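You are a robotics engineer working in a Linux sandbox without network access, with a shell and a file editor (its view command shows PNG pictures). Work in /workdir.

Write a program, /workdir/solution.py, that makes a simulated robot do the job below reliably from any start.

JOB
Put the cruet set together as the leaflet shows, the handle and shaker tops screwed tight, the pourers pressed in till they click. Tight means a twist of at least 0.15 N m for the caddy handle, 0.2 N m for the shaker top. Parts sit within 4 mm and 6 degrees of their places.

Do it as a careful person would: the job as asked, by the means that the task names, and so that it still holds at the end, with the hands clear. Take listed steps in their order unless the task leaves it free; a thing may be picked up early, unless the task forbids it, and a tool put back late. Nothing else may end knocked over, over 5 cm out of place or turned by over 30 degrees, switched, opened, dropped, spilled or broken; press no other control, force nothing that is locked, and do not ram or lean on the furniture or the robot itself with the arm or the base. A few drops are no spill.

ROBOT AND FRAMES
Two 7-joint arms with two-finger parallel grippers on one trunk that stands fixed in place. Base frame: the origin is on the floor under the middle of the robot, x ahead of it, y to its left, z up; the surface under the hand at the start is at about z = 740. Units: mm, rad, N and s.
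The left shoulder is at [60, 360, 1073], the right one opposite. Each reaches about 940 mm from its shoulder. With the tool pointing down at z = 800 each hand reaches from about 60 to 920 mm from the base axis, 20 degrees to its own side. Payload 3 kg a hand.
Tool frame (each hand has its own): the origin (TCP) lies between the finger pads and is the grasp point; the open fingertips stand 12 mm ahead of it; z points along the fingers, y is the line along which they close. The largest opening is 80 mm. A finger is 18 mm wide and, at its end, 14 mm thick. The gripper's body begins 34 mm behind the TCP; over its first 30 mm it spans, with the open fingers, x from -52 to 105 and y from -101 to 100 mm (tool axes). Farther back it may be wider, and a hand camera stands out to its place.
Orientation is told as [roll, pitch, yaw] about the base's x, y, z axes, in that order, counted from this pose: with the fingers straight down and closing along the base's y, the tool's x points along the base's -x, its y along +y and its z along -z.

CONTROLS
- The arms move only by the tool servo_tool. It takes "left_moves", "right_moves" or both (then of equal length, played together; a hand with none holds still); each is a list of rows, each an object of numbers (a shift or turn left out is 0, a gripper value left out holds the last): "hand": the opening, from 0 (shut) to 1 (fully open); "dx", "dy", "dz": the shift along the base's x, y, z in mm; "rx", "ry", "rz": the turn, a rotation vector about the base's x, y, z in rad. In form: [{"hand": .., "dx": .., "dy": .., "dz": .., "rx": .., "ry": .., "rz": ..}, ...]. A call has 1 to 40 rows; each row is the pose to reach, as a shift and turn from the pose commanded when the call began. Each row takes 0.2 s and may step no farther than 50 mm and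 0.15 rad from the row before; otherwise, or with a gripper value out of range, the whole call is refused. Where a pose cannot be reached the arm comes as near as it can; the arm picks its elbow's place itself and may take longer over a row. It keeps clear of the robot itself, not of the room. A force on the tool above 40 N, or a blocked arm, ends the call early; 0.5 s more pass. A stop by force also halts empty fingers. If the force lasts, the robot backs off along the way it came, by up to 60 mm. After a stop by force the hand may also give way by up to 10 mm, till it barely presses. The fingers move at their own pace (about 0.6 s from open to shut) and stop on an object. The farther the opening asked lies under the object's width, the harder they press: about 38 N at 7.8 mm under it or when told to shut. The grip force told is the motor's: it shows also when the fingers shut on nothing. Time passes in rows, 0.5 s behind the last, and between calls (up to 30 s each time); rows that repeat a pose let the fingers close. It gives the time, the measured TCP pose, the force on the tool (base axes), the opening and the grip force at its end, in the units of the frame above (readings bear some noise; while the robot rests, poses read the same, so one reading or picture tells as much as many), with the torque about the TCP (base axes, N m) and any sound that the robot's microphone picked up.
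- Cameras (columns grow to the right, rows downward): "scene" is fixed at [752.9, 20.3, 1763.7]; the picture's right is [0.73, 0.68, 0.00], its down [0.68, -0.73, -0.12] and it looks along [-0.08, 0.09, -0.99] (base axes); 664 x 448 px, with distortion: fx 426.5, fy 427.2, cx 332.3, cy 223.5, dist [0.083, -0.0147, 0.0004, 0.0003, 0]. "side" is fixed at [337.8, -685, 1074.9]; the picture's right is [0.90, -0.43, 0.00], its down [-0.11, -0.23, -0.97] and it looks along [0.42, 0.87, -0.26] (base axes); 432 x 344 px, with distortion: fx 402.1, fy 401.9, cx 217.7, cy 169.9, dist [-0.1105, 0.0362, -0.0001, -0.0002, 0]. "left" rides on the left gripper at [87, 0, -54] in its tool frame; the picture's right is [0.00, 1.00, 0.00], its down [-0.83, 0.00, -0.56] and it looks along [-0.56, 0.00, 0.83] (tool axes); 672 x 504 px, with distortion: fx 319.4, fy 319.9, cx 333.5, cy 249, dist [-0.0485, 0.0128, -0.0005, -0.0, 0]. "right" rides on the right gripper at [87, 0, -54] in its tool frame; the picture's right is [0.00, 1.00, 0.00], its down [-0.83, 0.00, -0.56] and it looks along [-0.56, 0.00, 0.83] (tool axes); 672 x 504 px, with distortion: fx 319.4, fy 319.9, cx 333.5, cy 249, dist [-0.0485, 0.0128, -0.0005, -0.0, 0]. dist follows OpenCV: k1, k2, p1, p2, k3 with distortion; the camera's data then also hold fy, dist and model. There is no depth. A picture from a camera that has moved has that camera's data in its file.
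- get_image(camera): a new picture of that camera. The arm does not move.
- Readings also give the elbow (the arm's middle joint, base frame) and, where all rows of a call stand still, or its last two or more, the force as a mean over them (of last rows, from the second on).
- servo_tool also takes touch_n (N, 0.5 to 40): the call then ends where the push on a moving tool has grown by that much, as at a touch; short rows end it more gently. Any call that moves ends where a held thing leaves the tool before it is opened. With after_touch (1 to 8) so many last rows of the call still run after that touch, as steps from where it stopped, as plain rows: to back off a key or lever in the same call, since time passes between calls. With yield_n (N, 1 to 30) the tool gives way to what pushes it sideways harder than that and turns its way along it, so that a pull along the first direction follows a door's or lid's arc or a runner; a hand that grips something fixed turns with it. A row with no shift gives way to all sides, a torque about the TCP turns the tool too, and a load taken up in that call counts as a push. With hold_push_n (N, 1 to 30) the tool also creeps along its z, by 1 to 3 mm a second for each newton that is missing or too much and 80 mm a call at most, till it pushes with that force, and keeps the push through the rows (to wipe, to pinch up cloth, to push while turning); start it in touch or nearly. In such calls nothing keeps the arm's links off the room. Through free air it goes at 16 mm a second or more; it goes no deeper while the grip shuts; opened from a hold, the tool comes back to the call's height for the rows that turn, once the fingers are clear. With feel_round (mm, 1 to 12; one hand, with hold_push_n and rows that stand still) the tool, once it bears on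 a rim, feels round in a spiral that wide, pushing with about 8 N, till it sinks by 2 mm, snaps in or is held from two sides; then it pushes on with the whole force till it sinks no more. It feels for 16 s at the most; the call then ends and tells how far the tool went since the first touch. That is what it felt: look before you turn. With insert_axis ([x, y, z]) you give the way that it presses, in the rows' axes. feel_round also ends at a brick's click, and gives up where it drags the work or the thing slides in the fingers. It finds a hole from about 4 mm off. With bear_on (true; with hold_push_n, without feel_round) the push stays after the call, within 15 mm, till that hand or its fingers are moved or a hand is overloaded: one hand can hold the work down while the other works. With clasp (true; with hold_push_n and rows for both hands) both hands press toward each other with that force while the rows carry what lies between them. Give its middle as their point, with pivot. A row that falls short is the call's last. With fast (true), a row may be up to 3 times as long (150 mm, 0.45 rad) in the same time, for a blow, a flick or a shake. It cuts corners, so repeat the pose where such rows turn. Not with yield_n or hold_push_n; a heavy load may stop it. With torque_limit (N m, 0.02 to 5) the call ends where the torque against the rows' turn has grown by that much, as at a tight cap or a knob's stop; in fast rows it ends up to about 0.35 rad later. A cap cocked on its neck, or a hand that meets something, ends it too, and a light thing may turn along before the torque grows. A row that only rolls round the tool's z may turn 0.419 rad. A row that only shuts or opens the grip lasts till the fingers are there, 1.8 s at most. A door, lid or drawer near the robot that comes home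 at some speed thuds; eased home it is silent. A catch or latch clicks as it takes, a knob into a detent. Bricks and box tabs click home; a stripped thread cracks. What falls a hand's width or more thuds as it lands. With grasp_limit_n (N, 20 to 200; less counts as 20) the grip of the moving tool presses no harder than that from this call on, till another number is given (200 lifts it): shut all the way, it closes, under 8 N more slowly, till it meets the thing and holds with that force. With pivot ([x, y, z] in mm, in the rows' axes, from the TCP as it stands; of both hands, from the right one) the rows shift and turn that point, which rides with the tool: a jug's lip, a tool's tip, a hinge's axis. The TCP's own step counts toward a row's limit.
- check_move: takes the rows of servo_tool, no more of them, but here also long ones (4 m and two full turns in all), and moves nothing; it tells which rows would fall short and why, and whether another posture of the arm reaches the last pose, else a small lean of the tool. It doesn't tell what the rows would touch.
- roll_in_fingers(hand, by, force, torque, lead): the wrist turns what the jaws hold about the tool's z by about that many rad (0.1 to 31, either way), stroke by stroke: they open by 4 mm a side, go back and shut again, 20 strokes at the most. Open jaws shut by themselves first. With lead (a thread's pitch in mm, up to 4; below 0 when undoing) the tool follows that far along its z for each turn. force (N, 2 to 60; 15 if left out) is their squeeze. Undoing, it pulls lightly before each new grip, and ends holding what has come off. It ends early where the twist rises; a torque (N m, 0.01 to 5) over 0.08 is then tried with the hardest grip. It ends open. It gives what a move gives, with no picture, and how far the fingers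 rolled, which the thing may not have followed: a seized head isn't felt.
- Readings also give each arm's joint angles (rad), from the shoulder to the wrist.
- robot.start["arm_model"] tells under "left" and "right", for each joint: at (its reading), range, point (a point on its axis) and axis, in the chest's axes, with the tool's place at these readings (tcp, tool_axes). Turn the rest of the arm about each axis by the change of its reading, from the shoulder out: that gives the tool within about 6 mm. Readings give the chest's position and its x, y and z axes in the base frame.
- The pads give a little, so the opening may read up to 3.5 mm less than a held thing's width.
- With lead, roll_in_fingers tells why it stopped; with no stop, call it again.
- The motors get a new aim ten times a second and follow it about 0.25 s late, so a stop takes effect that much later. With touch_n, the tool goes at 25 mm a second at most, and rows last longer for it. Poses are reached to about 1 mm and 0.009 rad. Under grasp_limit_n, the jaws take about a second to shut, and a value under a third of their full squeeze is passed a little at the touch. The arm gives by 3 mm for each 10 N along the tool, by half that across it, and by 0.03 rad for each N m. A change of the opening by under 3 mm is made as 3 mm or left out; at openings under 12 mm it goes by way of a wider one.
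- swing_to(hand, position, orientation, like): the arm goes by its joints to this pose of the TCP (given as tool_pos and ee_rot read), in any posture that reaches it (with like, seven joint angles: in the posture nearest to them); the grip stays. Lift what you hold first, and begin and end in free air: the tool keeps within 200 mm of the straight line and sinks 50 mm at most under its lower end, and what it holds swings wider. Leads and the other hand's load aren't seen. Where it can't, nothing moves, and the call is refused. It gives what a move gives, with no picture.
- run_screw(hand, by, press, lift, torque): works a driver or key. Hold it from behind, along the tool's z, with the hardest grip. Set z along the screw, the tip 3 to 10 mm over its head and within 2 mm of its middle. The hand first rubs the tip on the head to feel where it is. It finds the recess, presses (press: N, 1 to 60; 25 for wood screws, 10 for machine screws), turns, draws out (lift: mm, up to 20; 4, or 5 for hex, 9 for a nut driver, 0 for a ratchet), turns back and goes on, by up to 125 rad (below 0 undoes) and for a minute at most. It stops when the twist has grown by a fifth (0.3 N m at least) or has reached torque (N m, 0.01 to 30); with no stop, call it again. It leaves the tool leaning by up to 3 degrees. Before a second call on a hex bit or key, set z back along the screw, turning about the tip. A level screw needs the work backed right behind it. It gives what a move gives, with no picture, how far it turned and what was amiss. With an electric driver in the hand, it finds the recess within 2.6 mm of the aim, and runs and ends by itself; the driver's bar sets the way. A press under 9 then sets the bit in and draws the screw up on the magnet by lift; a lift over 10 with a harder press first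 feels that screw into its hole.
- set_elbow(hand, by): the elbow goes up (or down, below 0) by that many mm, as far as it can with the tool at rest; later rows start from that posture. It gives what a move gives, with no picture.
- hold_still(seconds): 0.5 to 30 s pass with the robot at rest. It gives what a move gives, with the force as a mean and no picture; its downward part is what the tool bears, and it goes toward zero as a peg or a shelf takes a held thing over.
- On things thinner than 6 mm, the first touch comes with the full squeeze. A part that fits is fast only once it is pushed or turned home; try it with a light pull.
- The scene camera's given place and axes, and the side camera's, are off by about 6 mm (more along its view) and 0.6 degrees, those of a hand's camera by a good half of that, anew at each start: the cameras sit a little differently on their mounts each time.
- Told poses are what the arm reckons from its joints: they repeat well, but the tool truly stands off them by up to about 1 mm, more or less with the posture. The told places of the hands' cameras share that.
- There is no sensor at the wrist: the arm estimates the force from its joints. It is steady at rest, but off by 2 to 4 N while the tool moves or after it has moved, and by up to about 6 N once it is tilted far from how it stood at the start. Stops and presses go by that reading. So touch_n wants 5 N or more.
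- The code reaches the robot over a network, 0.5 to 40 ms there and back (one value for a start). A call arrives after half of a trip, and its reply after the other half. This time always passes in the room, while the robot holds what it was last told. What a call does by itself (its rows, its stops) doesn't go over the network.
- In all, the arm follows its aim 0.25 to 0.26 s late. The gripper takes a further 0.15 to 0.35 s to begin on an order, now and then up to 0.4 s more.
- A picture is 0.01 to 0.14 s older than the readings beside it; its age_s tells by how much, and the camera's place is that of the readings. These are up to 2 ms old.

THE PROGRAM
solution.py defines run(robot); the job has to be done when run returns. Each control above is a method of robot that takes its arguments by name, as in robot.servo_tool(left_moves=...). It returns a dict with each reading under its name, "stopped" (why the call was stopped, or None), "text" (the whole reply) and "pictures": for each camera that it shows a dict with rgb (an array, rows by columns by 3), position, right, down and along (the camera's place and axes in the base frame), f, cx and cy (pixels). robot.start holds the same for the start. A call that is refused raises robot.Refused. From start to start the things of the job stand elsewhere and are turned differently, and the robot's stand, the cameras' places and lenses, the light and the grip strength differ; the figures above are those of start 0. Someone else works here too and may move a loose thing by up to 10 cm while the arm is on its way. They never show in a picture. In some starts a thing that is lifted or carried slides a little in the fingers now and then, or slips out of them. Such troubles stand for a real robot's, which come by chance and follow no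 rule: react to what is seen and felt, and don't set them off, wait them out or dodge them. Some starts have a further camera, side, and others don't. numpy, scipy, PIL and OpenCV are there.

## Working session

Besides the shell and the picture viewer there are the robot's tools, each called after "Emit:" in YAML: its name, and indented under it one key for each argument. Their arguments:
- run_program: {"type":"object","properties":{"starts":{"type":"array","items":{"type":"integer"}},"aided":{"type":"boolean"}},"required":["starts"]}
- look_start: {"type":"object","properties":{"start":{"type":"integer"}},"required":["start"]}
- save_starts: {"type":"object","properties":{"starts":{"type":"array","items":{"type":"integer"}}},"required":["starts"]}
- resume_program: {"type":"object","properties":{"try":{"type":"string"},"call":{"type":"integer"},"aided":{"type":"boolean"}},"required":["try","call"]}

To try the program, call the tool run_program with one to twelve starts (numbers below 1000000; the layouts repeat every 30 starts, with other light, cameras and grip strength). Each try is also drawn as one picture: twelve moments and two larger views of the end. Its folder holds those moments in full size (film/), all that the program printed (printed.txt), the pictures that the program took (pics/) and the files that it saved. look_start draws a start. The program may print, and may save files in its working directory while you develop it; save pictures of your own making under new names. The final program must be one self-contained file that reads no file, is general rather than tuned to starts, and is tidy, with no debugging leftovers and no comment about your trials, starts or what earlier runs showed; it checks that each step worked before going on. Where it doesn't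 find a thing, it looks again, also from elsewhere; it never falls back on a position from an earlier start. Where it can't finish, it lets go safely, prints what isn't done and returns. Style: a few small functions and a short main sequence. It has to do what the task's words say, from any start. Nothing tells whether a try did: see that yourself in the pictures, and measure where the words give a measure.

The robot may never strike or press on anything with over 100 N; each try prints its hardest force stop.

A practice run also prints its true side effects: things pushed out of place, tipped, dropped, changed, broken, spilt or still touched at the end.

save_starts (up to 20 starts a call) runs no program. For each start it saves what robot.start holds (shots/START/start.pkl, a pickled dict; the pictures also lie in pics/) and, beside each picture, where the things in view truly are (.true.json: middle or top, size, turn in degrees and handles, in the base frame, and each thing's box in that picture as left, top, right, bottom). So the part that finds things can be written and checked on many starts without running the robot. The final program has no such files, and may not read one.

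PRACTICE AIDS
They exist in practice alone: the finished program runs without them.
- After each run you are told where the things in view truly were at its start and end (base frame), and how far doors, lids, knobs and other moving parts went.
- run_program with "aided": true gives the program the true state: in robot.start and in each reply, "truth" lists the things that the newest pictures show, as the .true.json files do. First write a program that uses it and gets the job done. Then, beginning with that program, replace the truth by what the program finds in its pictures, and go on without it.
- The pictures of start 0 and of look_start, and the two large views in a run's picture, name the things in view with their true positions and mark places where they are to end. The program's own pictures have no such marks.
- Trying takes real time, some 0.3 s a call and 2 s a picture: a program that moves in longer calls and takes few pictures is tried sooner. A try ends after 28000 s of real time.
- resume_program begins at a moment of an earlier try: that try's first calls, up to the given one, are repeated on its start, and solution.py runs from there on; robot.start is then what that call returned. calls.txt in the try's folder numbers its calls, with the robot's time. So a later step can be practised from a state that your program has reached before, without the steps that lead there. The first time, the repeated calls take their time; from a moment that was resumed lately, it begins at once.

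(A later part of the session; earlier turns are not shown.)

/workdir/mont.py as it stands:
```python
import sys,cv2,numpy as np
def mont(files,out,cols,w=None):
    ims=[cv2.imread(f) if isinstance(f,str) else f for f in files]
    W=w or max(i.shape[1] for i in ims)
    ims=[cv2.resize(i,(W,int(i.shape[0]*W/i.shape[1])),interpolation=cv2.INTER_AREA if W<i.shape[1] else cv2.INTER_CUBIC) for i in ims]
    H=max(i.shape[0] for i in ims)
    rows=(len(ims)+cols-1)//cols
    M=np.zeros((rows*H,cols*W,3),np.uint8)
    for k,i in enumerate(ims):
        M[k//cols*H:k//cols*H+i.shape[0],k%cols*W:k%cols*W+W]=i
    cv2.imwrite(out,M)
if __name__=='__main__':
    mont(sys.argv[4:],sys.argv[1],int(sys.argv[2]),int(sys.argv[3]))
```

Emit:
run_program:
  starts: [3]
  aided: true

```text
start 3: the program ran to its end; ended at 44 s after 47 calls; force stops 0; side effects: none; picture: runs/003_start3/film.png
truly, at the start (base frame, mm): caddy base middle [556.0, -14.0, 774.0], turned 53.0 degrees; gallery plate middle [600.0, 257.0, 759.0], turned -94.0 degrees; oil bottle middle [717.0, -224.0, 806.0], turned 89.0 degrees; vinegar bottle middle [715.0, -324.0, 806.0], turned 89.0 degrees; shaker jar middle [642.0, -222.0, 790.0], turned 89.0 degrees; shaker jar middle [640.0, -322.0, 790.0], turned 89.0 degrees; caddy handle middle [700.0, 143.0, 804.0], turned 86.0 degrees; pourer middle [711.0, 295.0, 775.0], turned 86.0 degrees; pourer middle [706.0, 220.0, 775.0], turned 86.0 degrees; shaker top middle [571.0, -221.0, 754.0], turned 89.0 degrees; shaker top middle [569.0, -321.0, 754.0], turned 89.0 degrees; grey caddy tray middle [624.0, 231.0, 750.0], turned -94.0 degrees; grey bottle tray middle [643.0, -272.0, 747.0], turned -91.0 degrees; cruet leaflet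 middle [891.0, -18.0, 873.0], turned -87.0 degrees
truly, at the end (base frame, mm): caddy base middle [489.0, -2.0, 774.0], turned 50.0 degrees; gallery plate middle [600.0, 257.0, 759.0], turned -94.0 degrees; oil bottle middle [717.0, -224.0, 806.0], turned 89.0 degrees; vinegar bottle middle [715.0, -324.0, 806.0], turned 89.0 degrees; shaker jar middle [642.0, -222.0, 790.0], turned 89.0 degrees; shaker jar middle [640.0, -322.0, 790.0], turned 89.0 degrees; caddy handle middle [700.0, 143.0, 804.0], turned 86.0 degrees; pourer middle [711.0, 295.0, 775.0], turned 86.0 degrees; pourer middle [706.0, 220.0, 775.0], turned 86.0 degrees; shaker top middle [571.0, -221.0, 754.0], turned 89.0 degrees; shaker top middle [569.0, -321.0, 754.0], turned 89.0 degrees; grey bottle tray middle [643.0, -272.0, 747.0], turned -91.0 degrees; cruet leaflet middle [891.0, -18.0, 873.0], turned -87.0 degrees; tea towel middle [790.0, -549.0, 763.0], its own corners [[923.0, -462.0, 762.0], [906.0, -546.0, 741.0], [693.0, -586.0, 741.0], [813.0, -522.0, 785.0]], 24% lying open; grey caddy tray middle [624.0, 231.0, 750.0], turned -94.0 degrees
, 1.0, 0.0], [0.0, 0.0, 1.0]]
taken dict_keys(['stopped', 'text', 'taken', 'truth', 'pictures'])
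left [780, 130, 1010] (0, -0.55, 0) -> [779.6, 129.8, 1009.1] [-0.002, -0.552, 0.002] None []
left [780, 20, 1010] (0, -0.55, 0) -> [779.7, 20.1, 1009.5] [-0.002, -0.552, 0.003] None []
left [780, -100, 1010] (0, -0.55, 0) -> [779.7, -99.7, 1009.4] [-0.002, -0.552, 0.002] None []
left [750, 60, 900] (0, -0.55, 0) -> [749.9, 60.4, 900.1] [-0.003, -0.553, 0.003] None []
left [750, -80, 900] (0, -0.55, 0) -> [750.1, -80.2, 899.7] [-0.002, -0.552, 0.003] None []
left [830, 110, 1000] (0, -0.35, 0) -> [830.2, 110.7, 999.7] [0.003, -0.352, 0.0] None []
left [830, 20, 1000] (0, -0.35, 0) -> [829.8, 20.0, 999.8] [0.002, -0.351, -0.002] None []
left [830, -70, 1000] (0, -0.35, 0) -> [829.1, -24.4, 998.8] [-0.002, -0.349, -0.003] None []
left [830, -150, 1000] (0, -0.35, 0) -> [827.6, -27.1, 999.4] [-0.002, -0.351, -0.002] None []
left [700, 0, 1000] (0, 0, 0) -> [697.2, 123.4, 999.3] [-0.004, 0.0, -0.003] None []
left [556, -14, 950] (0, 0, 0) -> [553.6, 109.0, 949.4] [-0.004, -0.002, -0.003] None []
left [556, -14, 860] (0, 0, 0) -> [553.2, 108.6, 859.4] [-0.002, 0.0, -0.003] None []
left [600, 257, 950] (0, 0, 0) -> [597.2, 380.2, 949.9] [-0.004, 0.0, -0.003] None []
left [600, 257, 860] (0, 0, 0) -> [597.9, 379.7, 859.4] [-0.002, 0.0, -0.003] None []
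left [700, 143, 950] (0, 0, 0) -> [697.8, 265.8, 949.1] [-0.002, 0.0, -0.003] None []
left [700, 143, 900] (0, 0, 0) -> [697.6, 265.6, 898.9] [-0.002, 0.0, -0.003] None []
left [706, 250, 950] (0, 0, 0) -> [703.6, 373.3, 949.8] [-0.002, 0.0, -0.003] None []
left [706, 250, 850] (0, 0, 0) -> [703.9, 373.3, 849.7] [-0.002, 0.0, -0.003] None []
left [500, 300, 1000] (0, 0, 0) -> [497.3, 422.5, 999.4] [-0.002, -0.002, -0.002] None []
right [570, -270, 950] (0, 0, 0) -> [570.4, -270.3, 949.9] [0.0, -0.002, 0.002] None []
right [570, -270, 900] (0, 0, 0) -> [570.1, -269.9, 899.7] [0.0, -0.002, 0.002] None []
right [560, -221, 950] (0, 0, 0) -> [559.5, -221.1, 949.7] [0.0, -0.002, 0.002] None []
right [560, -221, 820] (0, 0, 0) -> [559.5, -221.0, 820.0] [0.0, -0.002, 0.002] None []
right [640, -270, 950] (0, 0, 0) -> [639.6, -270.7, 950.1] [0.0, -0.002, 0.002] None []
right [640, -270, 900] (0, 0, 0) -> [639.9, -270.1, 899.2] [0.0, -0.002, 0.002] None []
right [715, -270, 950] (0, 0, 0) -> [714.5, -270.3, 949.7] [0.0, -0.002, 0.002] None []
right [715, -270, 920] (0, 0, 0) -> [714.8, -270.1, 920.1] [0.0, -0.002, 0.002] None []
```

```bash
cd /workdir; ls -R runs | head -80; head -c 2500 runs/003_start3/printed.txt; cat runs/003_start3/calls.txt | head -20
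```

```text
runs:
003_start3

runs/003_start3:
calls.txt
film
film.png
pics
printed.txt
solution.py

runs/003_start3/film:
00_0s.png
01_5s.png
02_11s.png
03_11s.png
04_17s.png
05_22s.png
06_27s.png
07_34s.png
08_39s.png
09_39s.png
10_44s.png
11_44s.png

runs/003_start3/pics:
000_left.json
000_left.png
000_right.json
000_right.png
000_scene.json
000_scene.png
000_side.json
000_side.png
003_left.json
003_left.png
006_left.json
006_left.png
008_left.json
008_left.png
010_left.json
010_left.png
012_left.json
012_left.png
015_left.json
015_left.png
017_left.json
017_left.png
019_left.json
019_left.png
021_left.json
021_left.png
024_left.json
024_left.png
029_left.json
029_left.png
032_left.json
032_left.png
036_left.json
036_left.png
039_left.json
039_left.png
044_right.json
044_right.png
048_right.json
048_right.png
051_right.json
051_right.png
055_right.json
055_right.png
right [450, -400, 1050] (0, 0, 0) -> [449.7, -400.0, 1050.1] [0.0, -0.003, 0.002] None []
left [600, 200, 1050] (0, -0.5, 0) -> [600.3, 200.7, 1050.1] [0.002, -0.503, 0.003] None []
time: 3.3
left_tool_pos: [600.3, 200.7, 1050.1]
left_ee_rot: [0.002, -0.503, 0.003]
left_ft_force: [0.1, -0.6, 1.7]
left_moment: [0.09, 0.11, -0.04]
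left_gripper_width: 79.9
left_finger_force: 0.1
left_joint angles: [0.185, -0.091, 0.098, 2.402, -0.368, 0.367, 0.602]
left_elbow: [111.0, 342.2, 1395.0]
right_tool_pos: [449.8, -399.8, 1050.1]
right_ee_rot: [0.0, -0.002, 0.002]
right_ft_force: [-0.1, 0.5, 1.6]
right_moment: [-0.17, -0.02, -0.1]
right_gripper_width: 79.9
right_finger_force: 0.0
right_joint angles: [0.009, -0.457, -0.106, 2.592, -0.056, 1.004, -0.058]
right_elbow: [-6.0, -369.1, 1393.0]
left joints allow a turn about the tool's z of: [4.189, -1.396]
chest position: [-0.1, -0.0, 1073.1]
chest axes: [[1.0, 0.0, 0.0], [0.0, 1.0, 0.0], [0.0, 0.0, 1.0]]
taken dict_keys(['stopped', 'text', 'taken', 'truth', 'pictures'])
left [780, 130, 1010] (0, -0.55, 0) -> [779.6, 129.8, 1009.1] [-0.002, -0.552, 0.002] None []
left [780, 20, 1010] (0, -0.55, 0) -> [779.7, 20.1, 1009.5] [-0.002, -0.552, 0.003] None []
left [780, -100, 1010] (0, -0.55, 0) -> [779.7, -99.7, 1009.4] [-0.002, -0.552, 0.002] None []
left [750, 60, 900] (0, -0.55, 0) -> [749.9, 60.4, 900.1] [-0.003, -0.553, 0.003] None []
left [750, -80, 900] (0, -0.55, 0) -> [750.1, -80.2, 899.7] [-0.002, -0.552, 0.003] None []
left [830, 110, 1000] (0, -0.35, 0) -> [830.2, 110.7, 999.7] [0.003, -0.352, 0.0] None []
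left [830, 20, 1000] (0, -0.35, 0) -> [829.8, 20.0, 999.8] [0.002, -0.351, -0.002] None []
left [830, -70, 1000] (0, -0.35, 0) -> [829.1, -24.4, 998.8] [-0.002, -0.349, -0.003] None []
left [830, -150, 1000] (0, -0.35, 0) -> [827.6, -27.1, 999.4] [-0.002, -0.351, -0.002] None []
left [700, 0, 1000] (0, 0, 0) -> [697.2, 123.4, 999.3] [-0.004, 0.0, -0.003] None []
left [556, -14, 950] (0, 0, 0) -> [553.6, 109.0, 949.4] [-0.004, -0.002, -0.003] None []
left [556, -14, 860] (0, 0, 0) -> [553.2, 108.6, 859.4] [-0.002, 0.0, -0.003] None []
left [600, 257, 950] (0, 0, 0) -> [597.2, 380.2, 949.9] [-0.004, 0.0, -0.003] None []
left [600, 257, 860] (0, 0, 0) -> [597.9, 379.7, 859.4] [-0.002, 0.0, -0.003] None []
left [700, 143, 950] (0, 0, 0) -> [697.8, 265.8, 949.1] [-0.002, 0.0, -0.003] None []
left [700, 143, 900] (0, 0, 0) -> [697.6, 265.6, 898.9] [-0.002, 0.0, -0.003] None []
left [706, 250, 950] (0, 0, 0) -> [703.6, 31 1.8 s servo_tool
2 3.3 s servo_tool
3 3.3 s get_image
4 5.0 s servo_tool
5 5.0 s get_image
6 6.5 s servo_tool
7 6.5 s get_image
8 8.0 s servo_tool
9 8.0 s get_image
10 9.7 s servo_tool
11 9.8 s get_image
12 11.4 s servo_tool
13 11.4 s get_image
14 13.4 s servo_tool
15 13.4 s get_image
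16 14.9 s servo_tool
17 14.9 s get_image
18 15.9 s servo_tool
19 16.0 s get_image
20 16.8 s servo_tool
```

View /workdir/runs/003_start3/film.png

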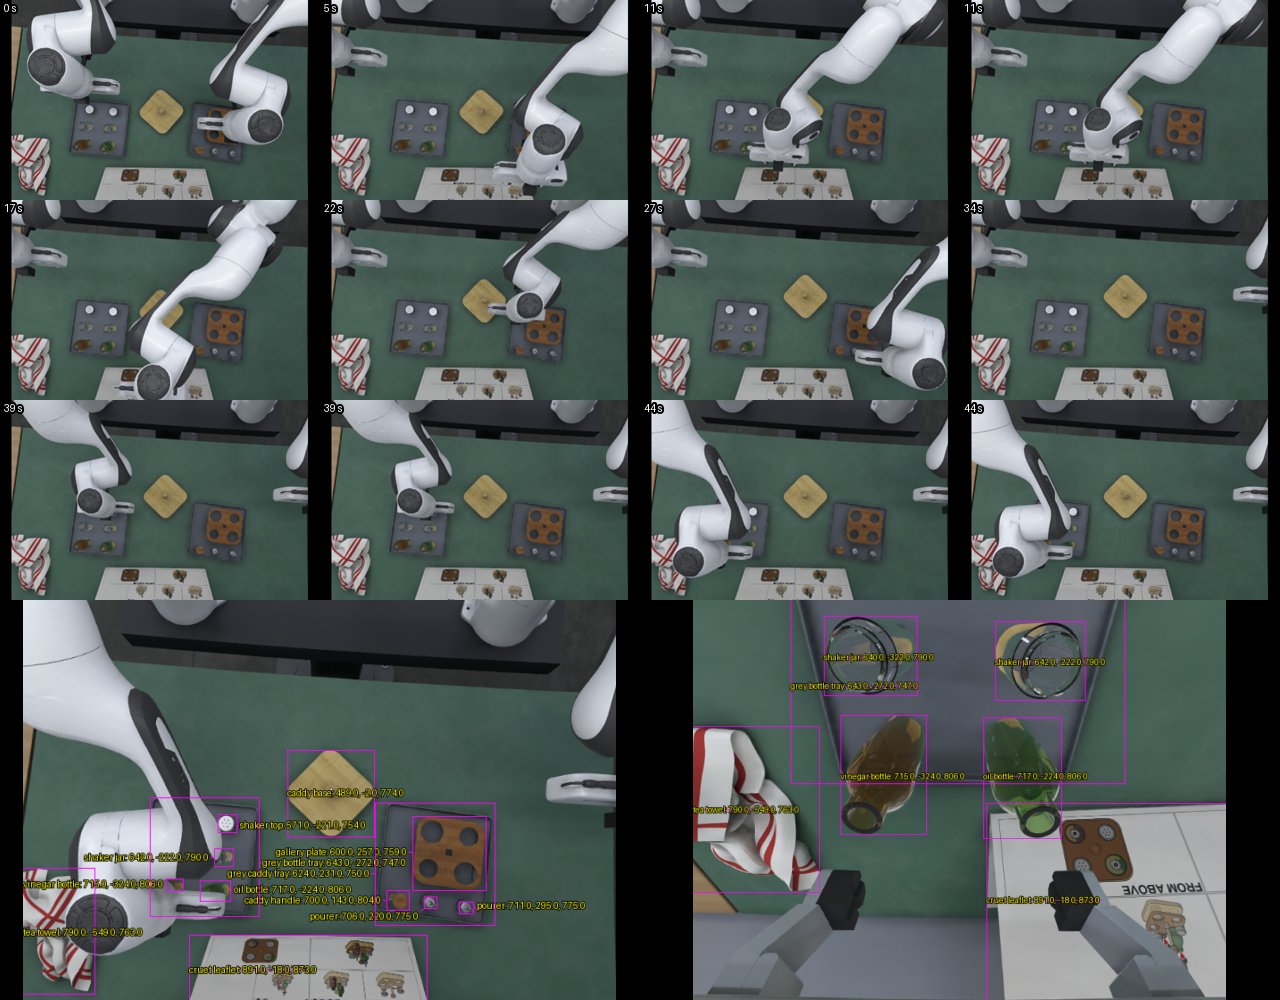

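```bash
cd /workdir; python3 - <<'E'
import cv2
from mont import mont
P='runs/003_start3/pics/'
ims=[cv2.rotate(cv2.imread(P+f'{k:03d}_left.png'),cv2.ROTATE_180) for k in (3,6,8,10,12,15,17,19,21)]
mont(ims,'v/a.png',3,672)
E
```

```text
(no output)
```

View /workdir/v/a.png

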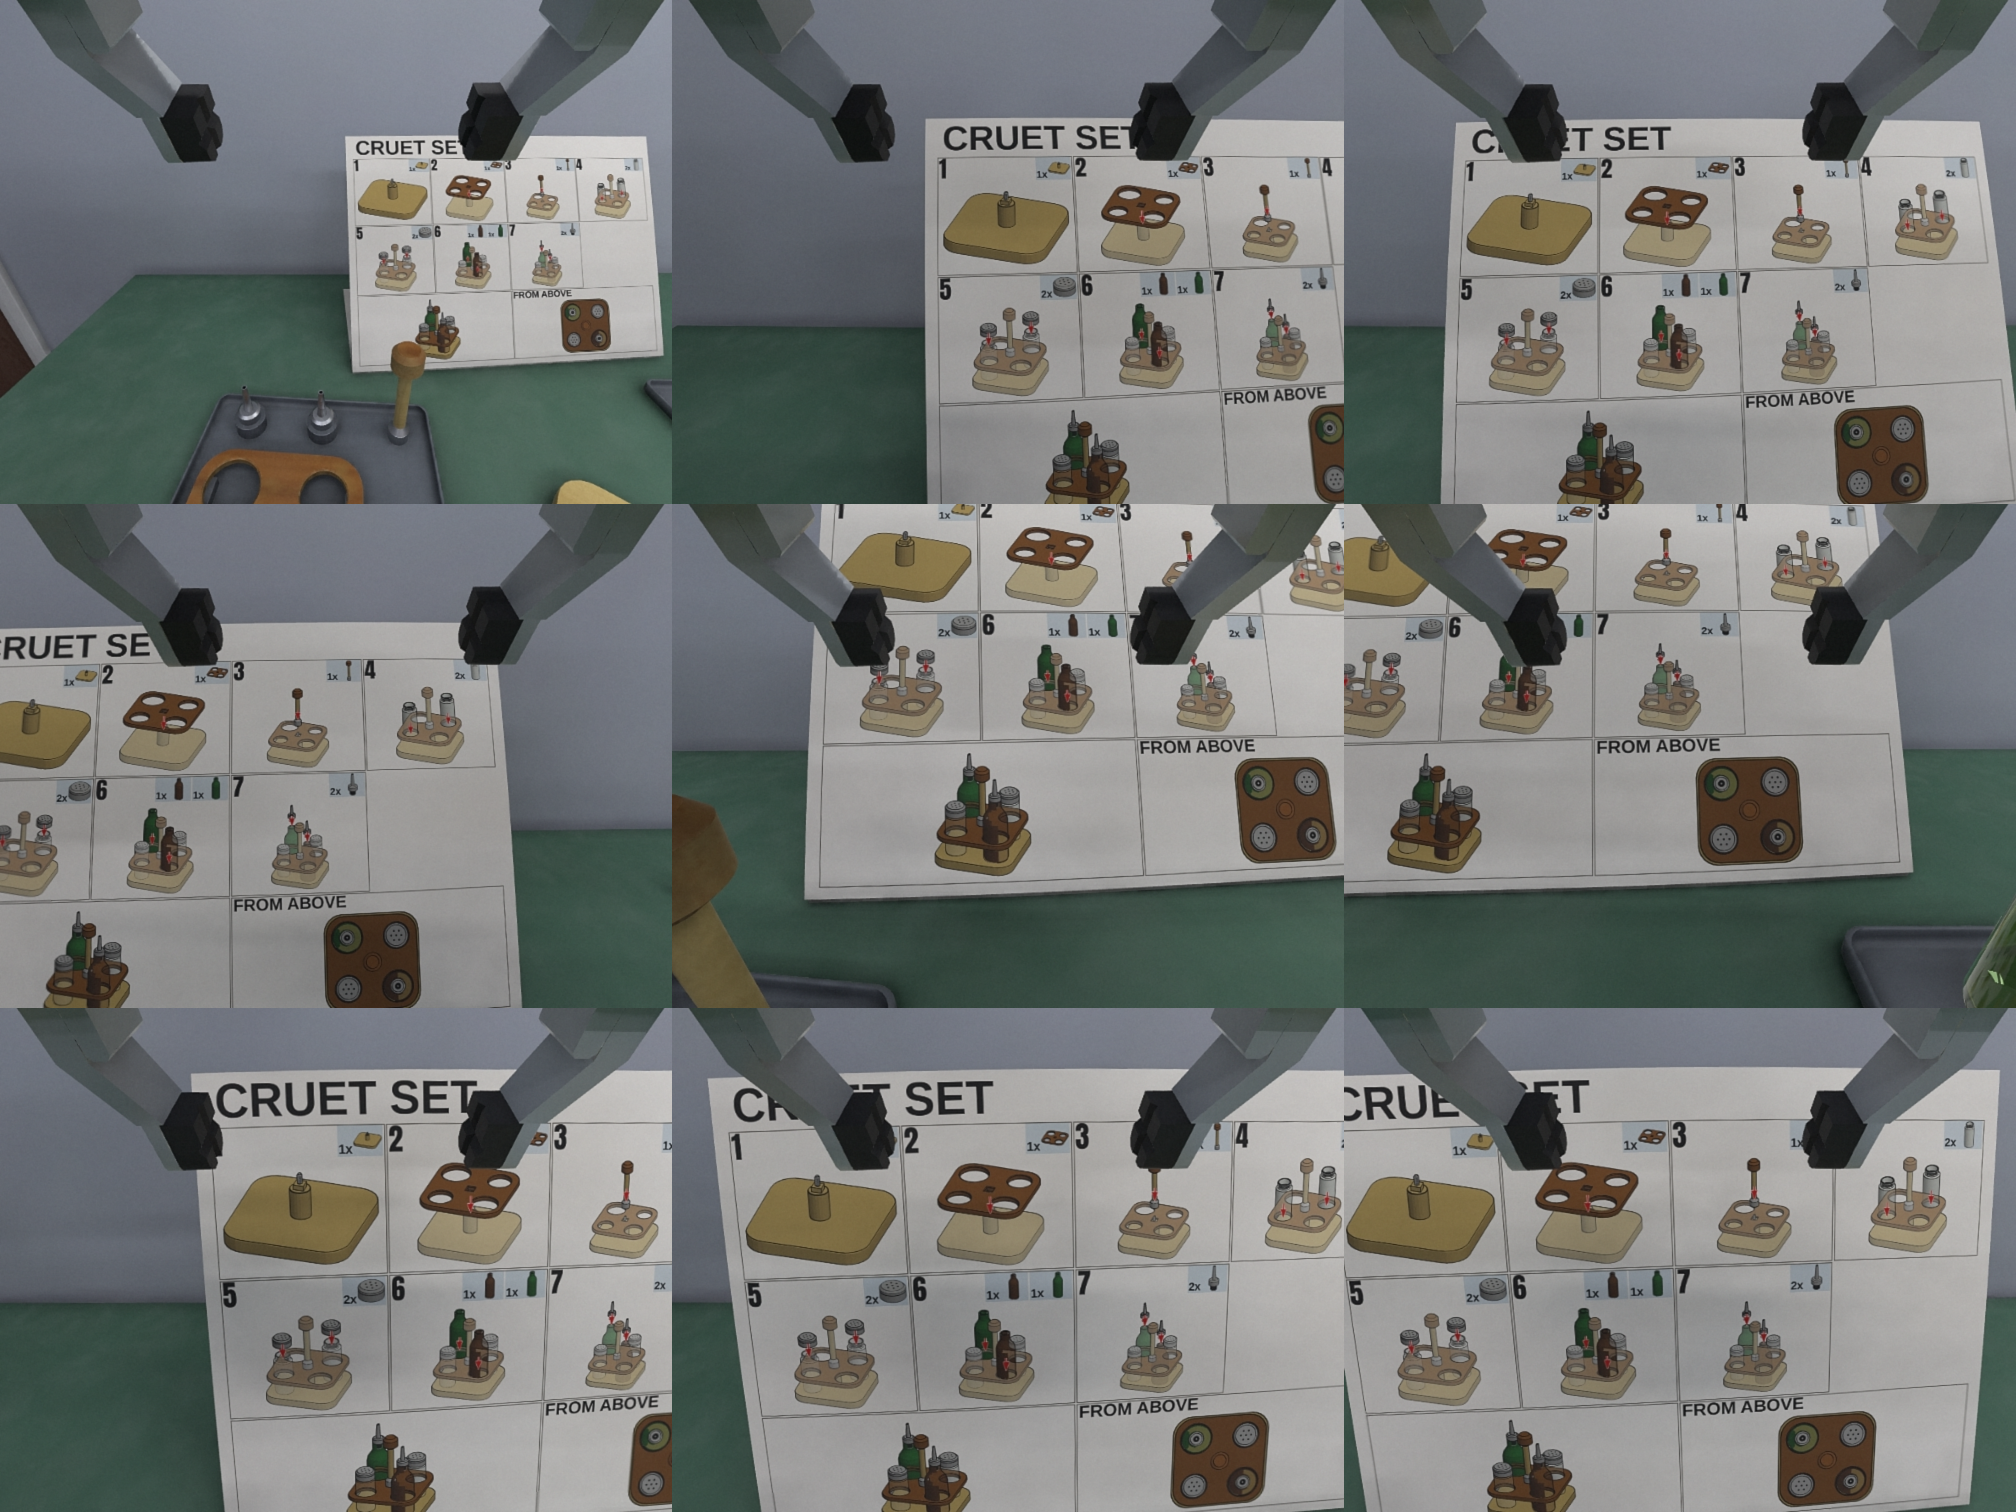

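```bash
cd /workdir; python3 - <<'E'
import cv2
from mont import mont
P='runs/003_start3/pics/'
ims=[cv2.rotate(cv2.imread(P+f'{k}.png'),cv2.ROTATE_180) for k in ('024_left','029_left','032_left','036_left','039_left','044_right','048_right','051_right','055_right')]
mont(ims,'v/a.png',3,672)
E
```

```text
(no output)
```

View /workdir/v/a.png

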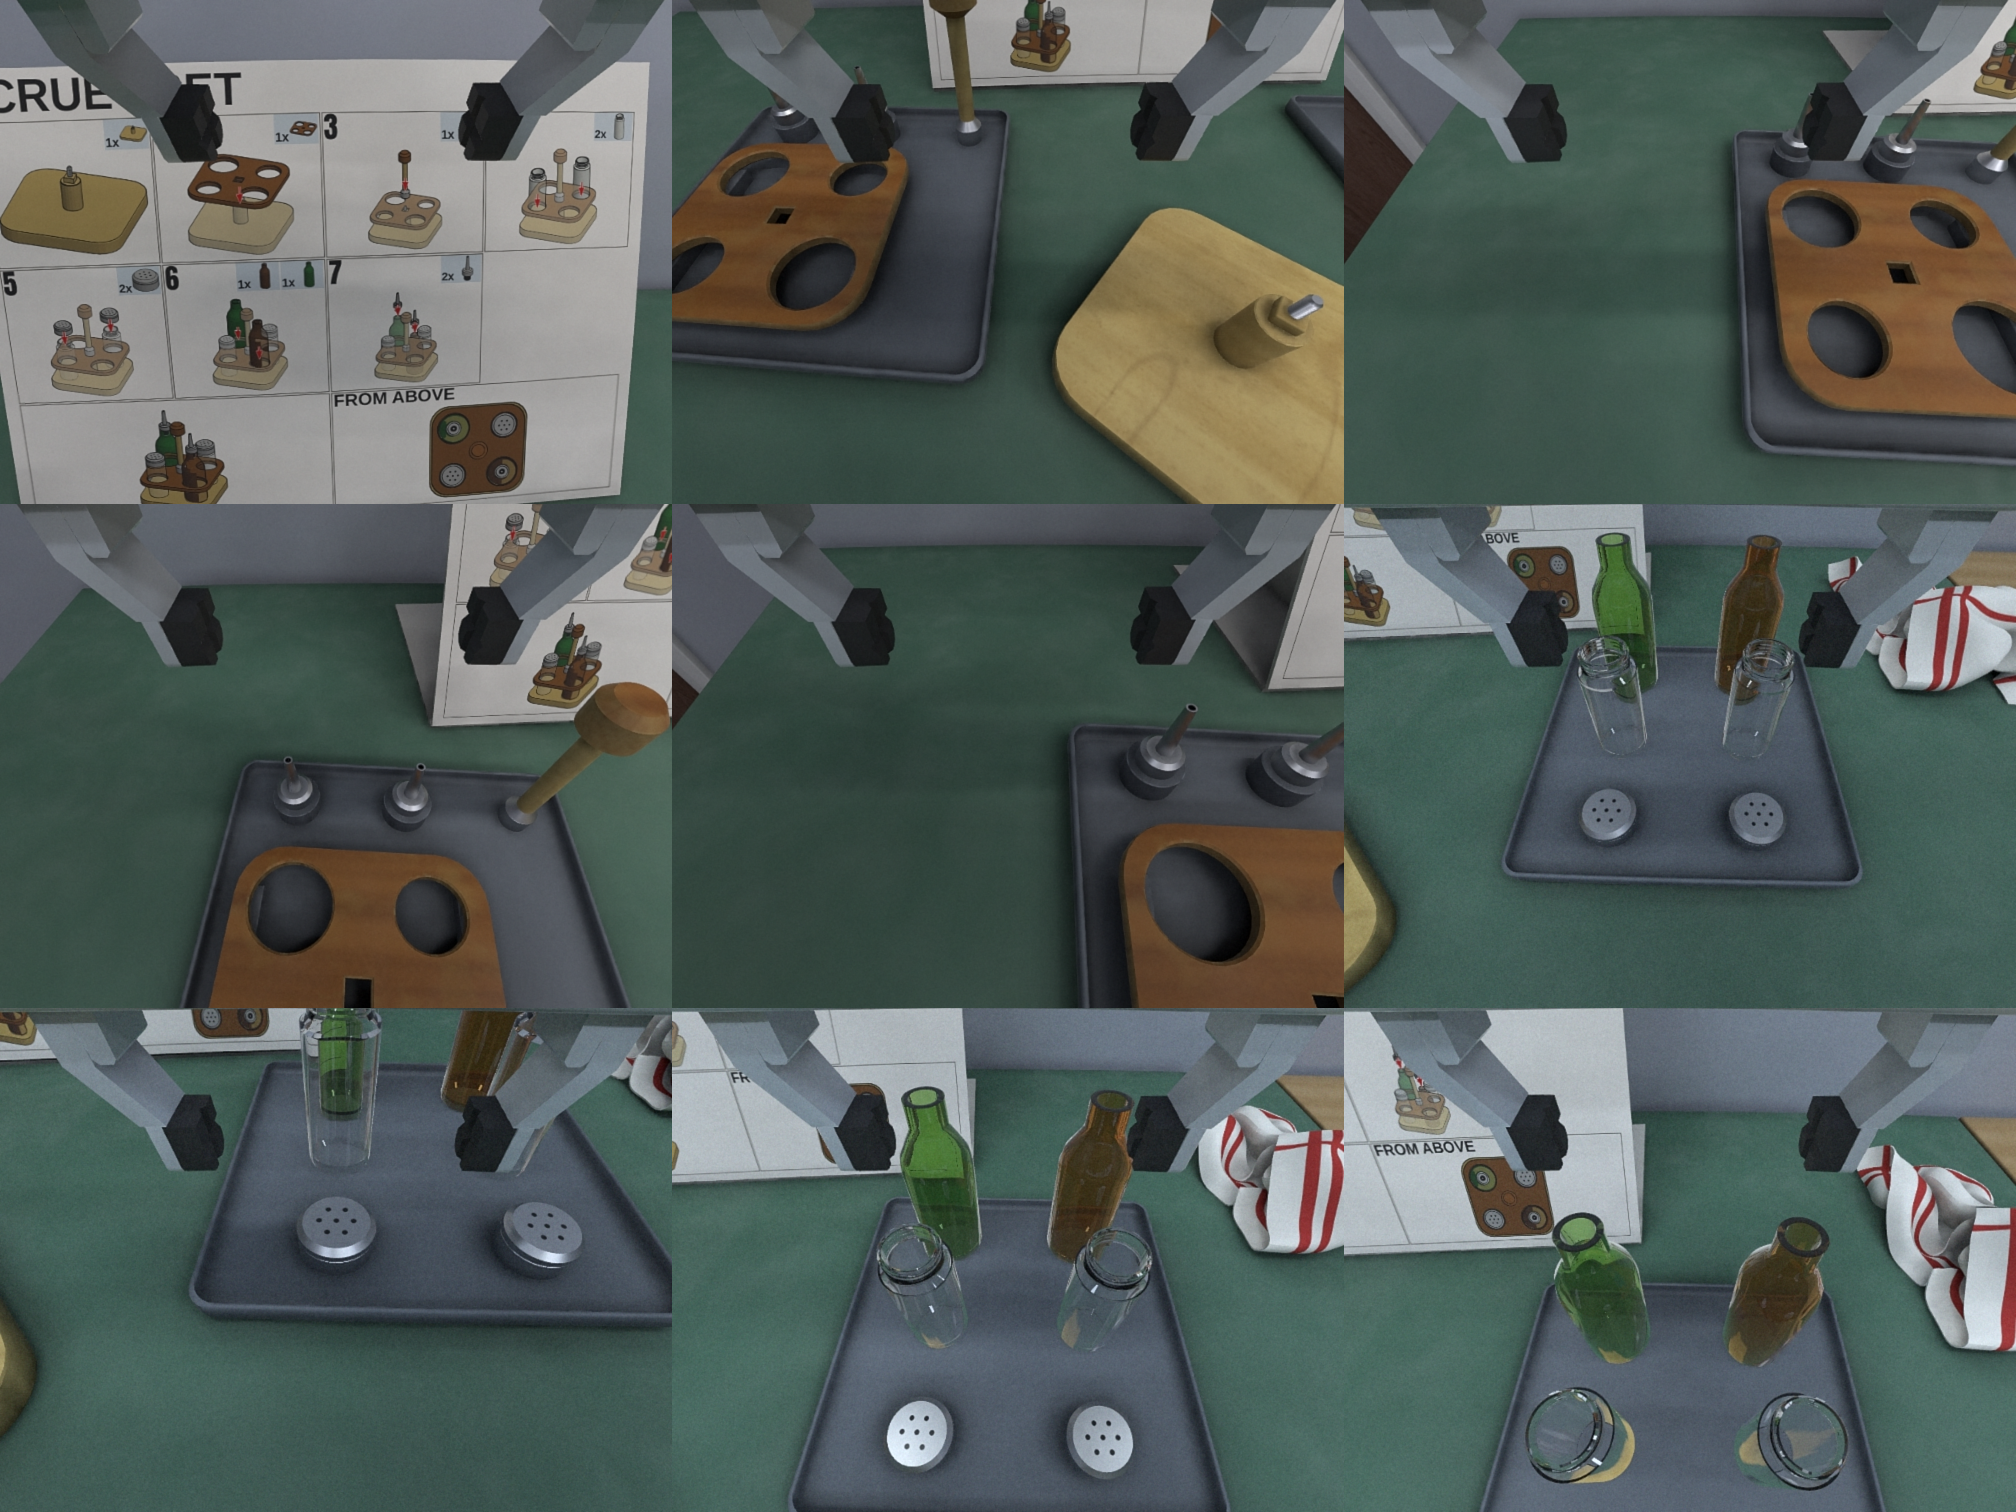

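```bash
cd /workdir; cat > devlib.py <<'E'
import numpy as np
from scipy.spatial.transform import Rotation as Rot
FLIP=np.diag([-1.,1,-1])
class Arm:
    def __init__(s,robot,name):
        s.robot=robot;s.name=name;s.r=robot.start
    @property
    def p(s): return np.array(s.r[s.name+'_tool_pos'])
    @property
    def R(s): return Rot.from_euler('xyz',s.r[s.name+'_ee_rot'])
    def show(s,tag=''):
        r=s.r;n=s.name
        print(tag,n,'t',r['time'],r[n+'_tool_pos'],r[n+'_ee_rot'],'F',r[n+'_ft_force'],'M',r[n+'_moment'],'w',r[n+'_gripper_width'],r[n+'_finger_force'],'stop',r['stopped'],[l for l in r['text'].split('\n') if not l.startswith(('left_','right_','time','chest'))])
    def rel(s,d=(0,0,0),rv=(0,0,0),hand=None,step=40,astep=.13,hold=1,**kw):
        d=np.array(d,float);rv=np.array(rv,float)
        n=int(max(1,np.ceil(np.linalg.norm(d)/step),np.ceil(np.linalg.norm(rv)/astep)))
        rows=[]
        for k in list(range(1,n+1))+[n]*hold:
            row=dict(zip(('dx','dy','dz','rx','ry','rz'),map(float,np.r_[d,rv]*k/n)))
            if hand is not None: row['hand']=hand
            rows.append(row)
        s.r=s.robot.servo_tool(**{s.name+'_moves':rows},**kw)
        s.show()
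        return s.r
    def go(s,p,rpy=(0,0,0),**kw):
        R=rpy if isinstance(rpy,Rot) else Rot.from_euler('xyz',rpy)
        return s.rel(np.array(p,float)-s.p,(R*s.R.inv()).as_rotvec(),**kw)
    def pic(s): return s.robot.get_image(camera=s.name)
E
cat > mk.sh <<'E'
#!/bin/bash
# builds solution.py from the given parts
cat "$@" > /workdir/solution.py
E
chmod +x mk.sh
cat > e1.py <<'E'
def run(robot):
    L=Arm(robot,'left');R=Arm(robot,'right')
    L.go([480,230,1050])
    # the right hand seen by the left camera
    R.go([500,-150,1000])
    Ly=lambda yaw,pitch: Rot.from_euler('z',yaw)*Rot.from_euler('y',pitch)
    L.go([500,120,1060],Ly(-1.5708,-0.9)); L.pic()
    R.go([500,-150,1000],(0,0,1.2)); L.pic()
    R.go([500,-150,1000],(0,0,0)); R.go([500,-150,1000],(0,0,-1.2));L.pic()
    R.go([500,-150,1000],(0,0,0)); R.go([500,-150,1000],(1.2,0,0));L.pic()
    R.go([480,-300,1000],(0,0,0))
    L.go([480,230,1050])
    T={}
    for t in robot.get_image(camera='scene')['truth']: T.setdefault(t['name'],[]).append(np.array(t.get('centre',[0,0,0])))
    b=T['caddy base'][0]
    L.go([b[0]-60,b[1],950]);L.go([b[0]-60,b[1],850],(0,-.6,0));L.pic()
    L.go([b[0]-90,b[1],800],(0,-.75,0));L.pic()
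    L.go([b[0]+20,b[1],900],(0,.4,0));L.pic()
    L.go([b[0]+30,b[1],850],(0,.4,0));L.pic()
    g=T['gallery plate'][0]
    L.go([g[0],g[1],950]);L.go([g[0]+30,g[1],900],(0,.4,0));L.pic()
    L.go([g[0]-130,g[1],790],(0,-.5,0));L.pic()
    L.go([g[0]-50,g[1],900],(0,-.5,0))
    h=T['caddy handle'][0]
    L.go([h[0]-60,h[1],880],(0,-.6,0));L.pic()
    for p in T['pourer']:
        L.go([p[0]-40,p[1],830],(0,-.5,0));L.pic()
    L.go([480,300,1050])
    for j in T['shaker top']:
        R.go([j[0]-60,j[1],900],(0,-.5,0));R.go([j[0]-40,j[1],790],(0,-.5,0));R.pic()
        R.go([j[0]-10,j[1],850],(0,-.7,0));R.pic()
        R.go([j[0]+50,j[1],900],(0,-.7,0));R.pic()
        R.go([j[0]-60,j[1],900],(0,-.5,0))
E
./mk.sh devlib.py e1.py
```

```text
(no output)
```

Emit:
run_program:
  starts: [0]
  aided: true

```text
start 0: the program ran to its end; ended at 63 s after 53 calls; force stops 0; side effects: none; picture: runs/004_start0/film.png
truly, at the start (base frame, mm): caddy base middle [659.0, 102.0, 774.0], turned 106.0 degrees; gallery plate middle [661.0, 377.0, 759.0], turned -83.0 degrees; oil bottle middle [778.0, -139.0, 806.0], turned 88.0 degrees; vinegar bottle middle [774.0, -239.0, 806.0], turned 88.0 degrees; shaker jar middle [703.0, -137.0, 790.0], turned 88.0 degrees; shaker jar middle [699.0, -236.0, 790.0], turned 88.0 degrees; caddy handle middle [779.0, 284.0, 804.0], turned 97.0 degrees; pourer middle [763.0, 435.0, 775.0], turned 97.0 degrees; pourer middle [771.0, 360.0, 775.0], turned 97.0 degrees; shaker top middle [632.0, -134.0, 754.0], turned 88.0 degrees; shaker top middle [628.0, -234.0, 754.0], turned 88.0 degrees; grey bottle tray middle [703.0, -187.0, 747.0], turned -92.0 degrees; grey caddy tray middle [688.0, 355.0, 750.0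], turned -83.0 degrees
truly, at the end (base frame, mm): caddy base middle [659.0, 102.0, 774.0], turned 106.0 degrees; gallery plate middle [661.0, 377.0, 759.0], turned -83.0 degrees; oil bottle middle [778.0, -139.0, 806.0], turned 88.0 degrees; vinegar bottle middle [774.0, -239.0, 806.0], turned 88.0 degrees; shaker jar middle [703.0, -137.0, 790.0], turned 88.0 degrees; shaker jar middle [699.0, -236.0, 790.0], turned 88.0 degrees; caddy handle middle [779.0, 284.0, 804.0], turned 97.0 degrees; pourer middle [763.0, 435.0, 775.0], turned 97.0 degrees; pourer middle [771.0, 360.0, 775.0], turned 97.0 degrees; shaker top middle [632.0, -134.0, 754.0], turned 88.0 degrees; shaker top middle [628.0, -234.0, 754.0], turned 88.0 degrees; grey bottle tray middle [703.0, -187.0, 747.0], turned -92.0 degrees; tea towel middle [840.0, -449.0, 763.0], its own corners [[973.0, -362.0, 762.0], [956.0, -446.0, 741.0], [743.0, -486.0, 741.0], [863.0, -422.0, 785.0]], 24% lying open; grey caddy tray middle [688.0, 355.0, 750.0], turned -83.0 degrees
7, -2.967]"]
 left t 46.1 [723.3, 435.5, 830.7] [0.0, -0.503, -0.003] F [0.7, -1.2, 0.7] M [0.04, 0.14, -0.25] w 80.0 0.2 stop None ["left joints allow a turn about the tool's z of: [4.363, -3.142]"]
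 left t 47.4 [731.0, 360.1, 829.2] [0.003, -0.496, 0.002] F [2.4, 0.1, 0.2] M [-0.25, 0.18, -0.16] w 80.0 0.2 stop None ["left joints allow a turn about the tool's z of: [4.538, -2.967]"]
 left t 50.0 [479.8, 299.8, 1050.2] [-0.005, -0.005, 0.0] F [1.6, 0.1, 0.1] M [-0.2, 0.17, -0.08] w 80.0 0.1 stop None ["left joints allow a turn about the tool's z of: [3.84, -2.793]"]
 right t 51.9 [571.3, -133.4, 899.7] [-0.002, -0.499, 0.004] F [0.7, -0.8, -0.5] M [0.14, -0.14, 0.14] w 80.0 0.0 stop None ["right joints allow a turn about the tool's z of: [2.443, -5.061]"]
 right t 53.2 [592.4, -133.9, 790.0] [-0.002, -0.499, -0.007] F [0.1, 0.3, -0.7] M [-0.01, -0.29, -0.07] w 80.0 0.1 stop None ["right joints allow a turn about the tool's z of: [0.0, -6.283]"]
 right t 54.6 [622.6, -134.3, 850.4] [0.005, -0.701, 0.005] F [-1.7, 0.8, 0.1] M [0.08, -0.3, -0.11] w 80.0 0.0 stop None ["right joints allow a turn about the tool's z of: [0.0, -6.283]"]
 right t 55.8 [681.4, -134.1, 899.9] [0.002, -0.698, -0.003] F [-1.0, 1.6, -1.0] M [-0.07, -0.36, -0.26] w 80.0 0.0 stop None ["right joints allow a turn about the tool's z of: [0.349, -5.411]"]
 right t 57.1 [572.7, -134.1, 899.9] [-0.005, -0.499, 0.002] F [-0.8, 1.1, -1.8] M [-0.03, -0.41, 0.01] w 80.0 0.1 stop None ["right joints allow a turn about the tool's z of: [0.524, -5.236]"]
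 right t 58.4 [567.4, -234.0, 900.3] [0.0, -0.501, 0.002] F [-0.6, 1.0, -0.4] M [-0.13, -0.12, 0.03] w 80.0 0.0 stop None ["right joints allow a turn about the tool's z of: [0.524, -5.061]"]
 right t 59.7 [588.3, -233.7, 789.1] [-0.002, -0.501, 0.002] F [-1.0, 0.2, -0.2] M [-0.06, -0.26, -0.03] w 80.0 0.1 stop None ["right joints allow a turn about the tool's z of: [0.698, -6.283]"]
 right t 60.9 [618.1, -233.5, 851.0] [0.005, -0.705, -0.009] F [-0.7, -0.9, -0.6] M [0.13, -0.37, 0.05] w 80.0 0.1 stop None ["right joints allow a turn about the tool's z of: [0.698, -6.283]"]
 right t 62.0 [678.1, -234.2, 900.4] [0.0, -0.696, 0.003] F [-0.7, -0.6, 0.8] M [0.07, -0.22, -0.07] w 80.0 0.1 stop None ["right joints allow a turn about the tool's z of: [0.873, -6.283]"]
 right t 63.3 [567.8, -234.6, 899.5] [0.002, -0.503, 0.0] F [-0.4, 0.8, -0.2] M [0.04, -0.23, -0.09] w 80.0 0.1 stop None ["right joints allow a turn about the tool's z of: [0.524, -5.061]"]
```

```bash
cd /workdir; ls runs/004_start0/pics/*.png | tr '\n' ' '; python3 - <<'E'
import cv2,glob
from mont import mont
fs=[f for f in sorted(glob.glob('runs/004_start0/pics/*.png')) if '/000' not in f and 'scene' not in f]
ims=[cv2.rotate(cv2.imread(f),cv2.ROTATE_180) for f in fs]
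mont(ims[:4],'v/a.png',2,800)
mont(ims[4:13],'v/b.png',3,672)
mont(ims[13:16],'v/c.png',3,672)
E
```

```text
runs/004_start0/pics/000_left.png runs/004_start0/pics/000_right.png runs/004_start0/pics/000_scene.png runs/004_start0/pics/000_side.png runs/004_start0/pics/005_left.png runs/004_start0/pics/007_left.png runs/004_start0/pics/011_left.png runs/004_start0/pics/015_left.png runs/004_start0/pics/019_scene.png runs/004_start0/pics/022_left.png runs/004_start0/pics/025_left.png runs/004_start0/pics/027_left.png runs/004_start0/pics/029_left.png runs/004_start0/pics/033_left.png runs/004_start0/pics/035_left.png runs/004_start0/pics/039_left.png runs/004_start0/pics/041_left.png runs/004_start0/pics/043_left.png runs/004_start0/pics/048_right.png runs/004_start0/pics/050_right.png runs/004_start0/pics/053_right.png runs/004_start0/pics/057_right.png runs/004_start0/pics/060_right.png runs/004_start0/pics/062_right.png 
```

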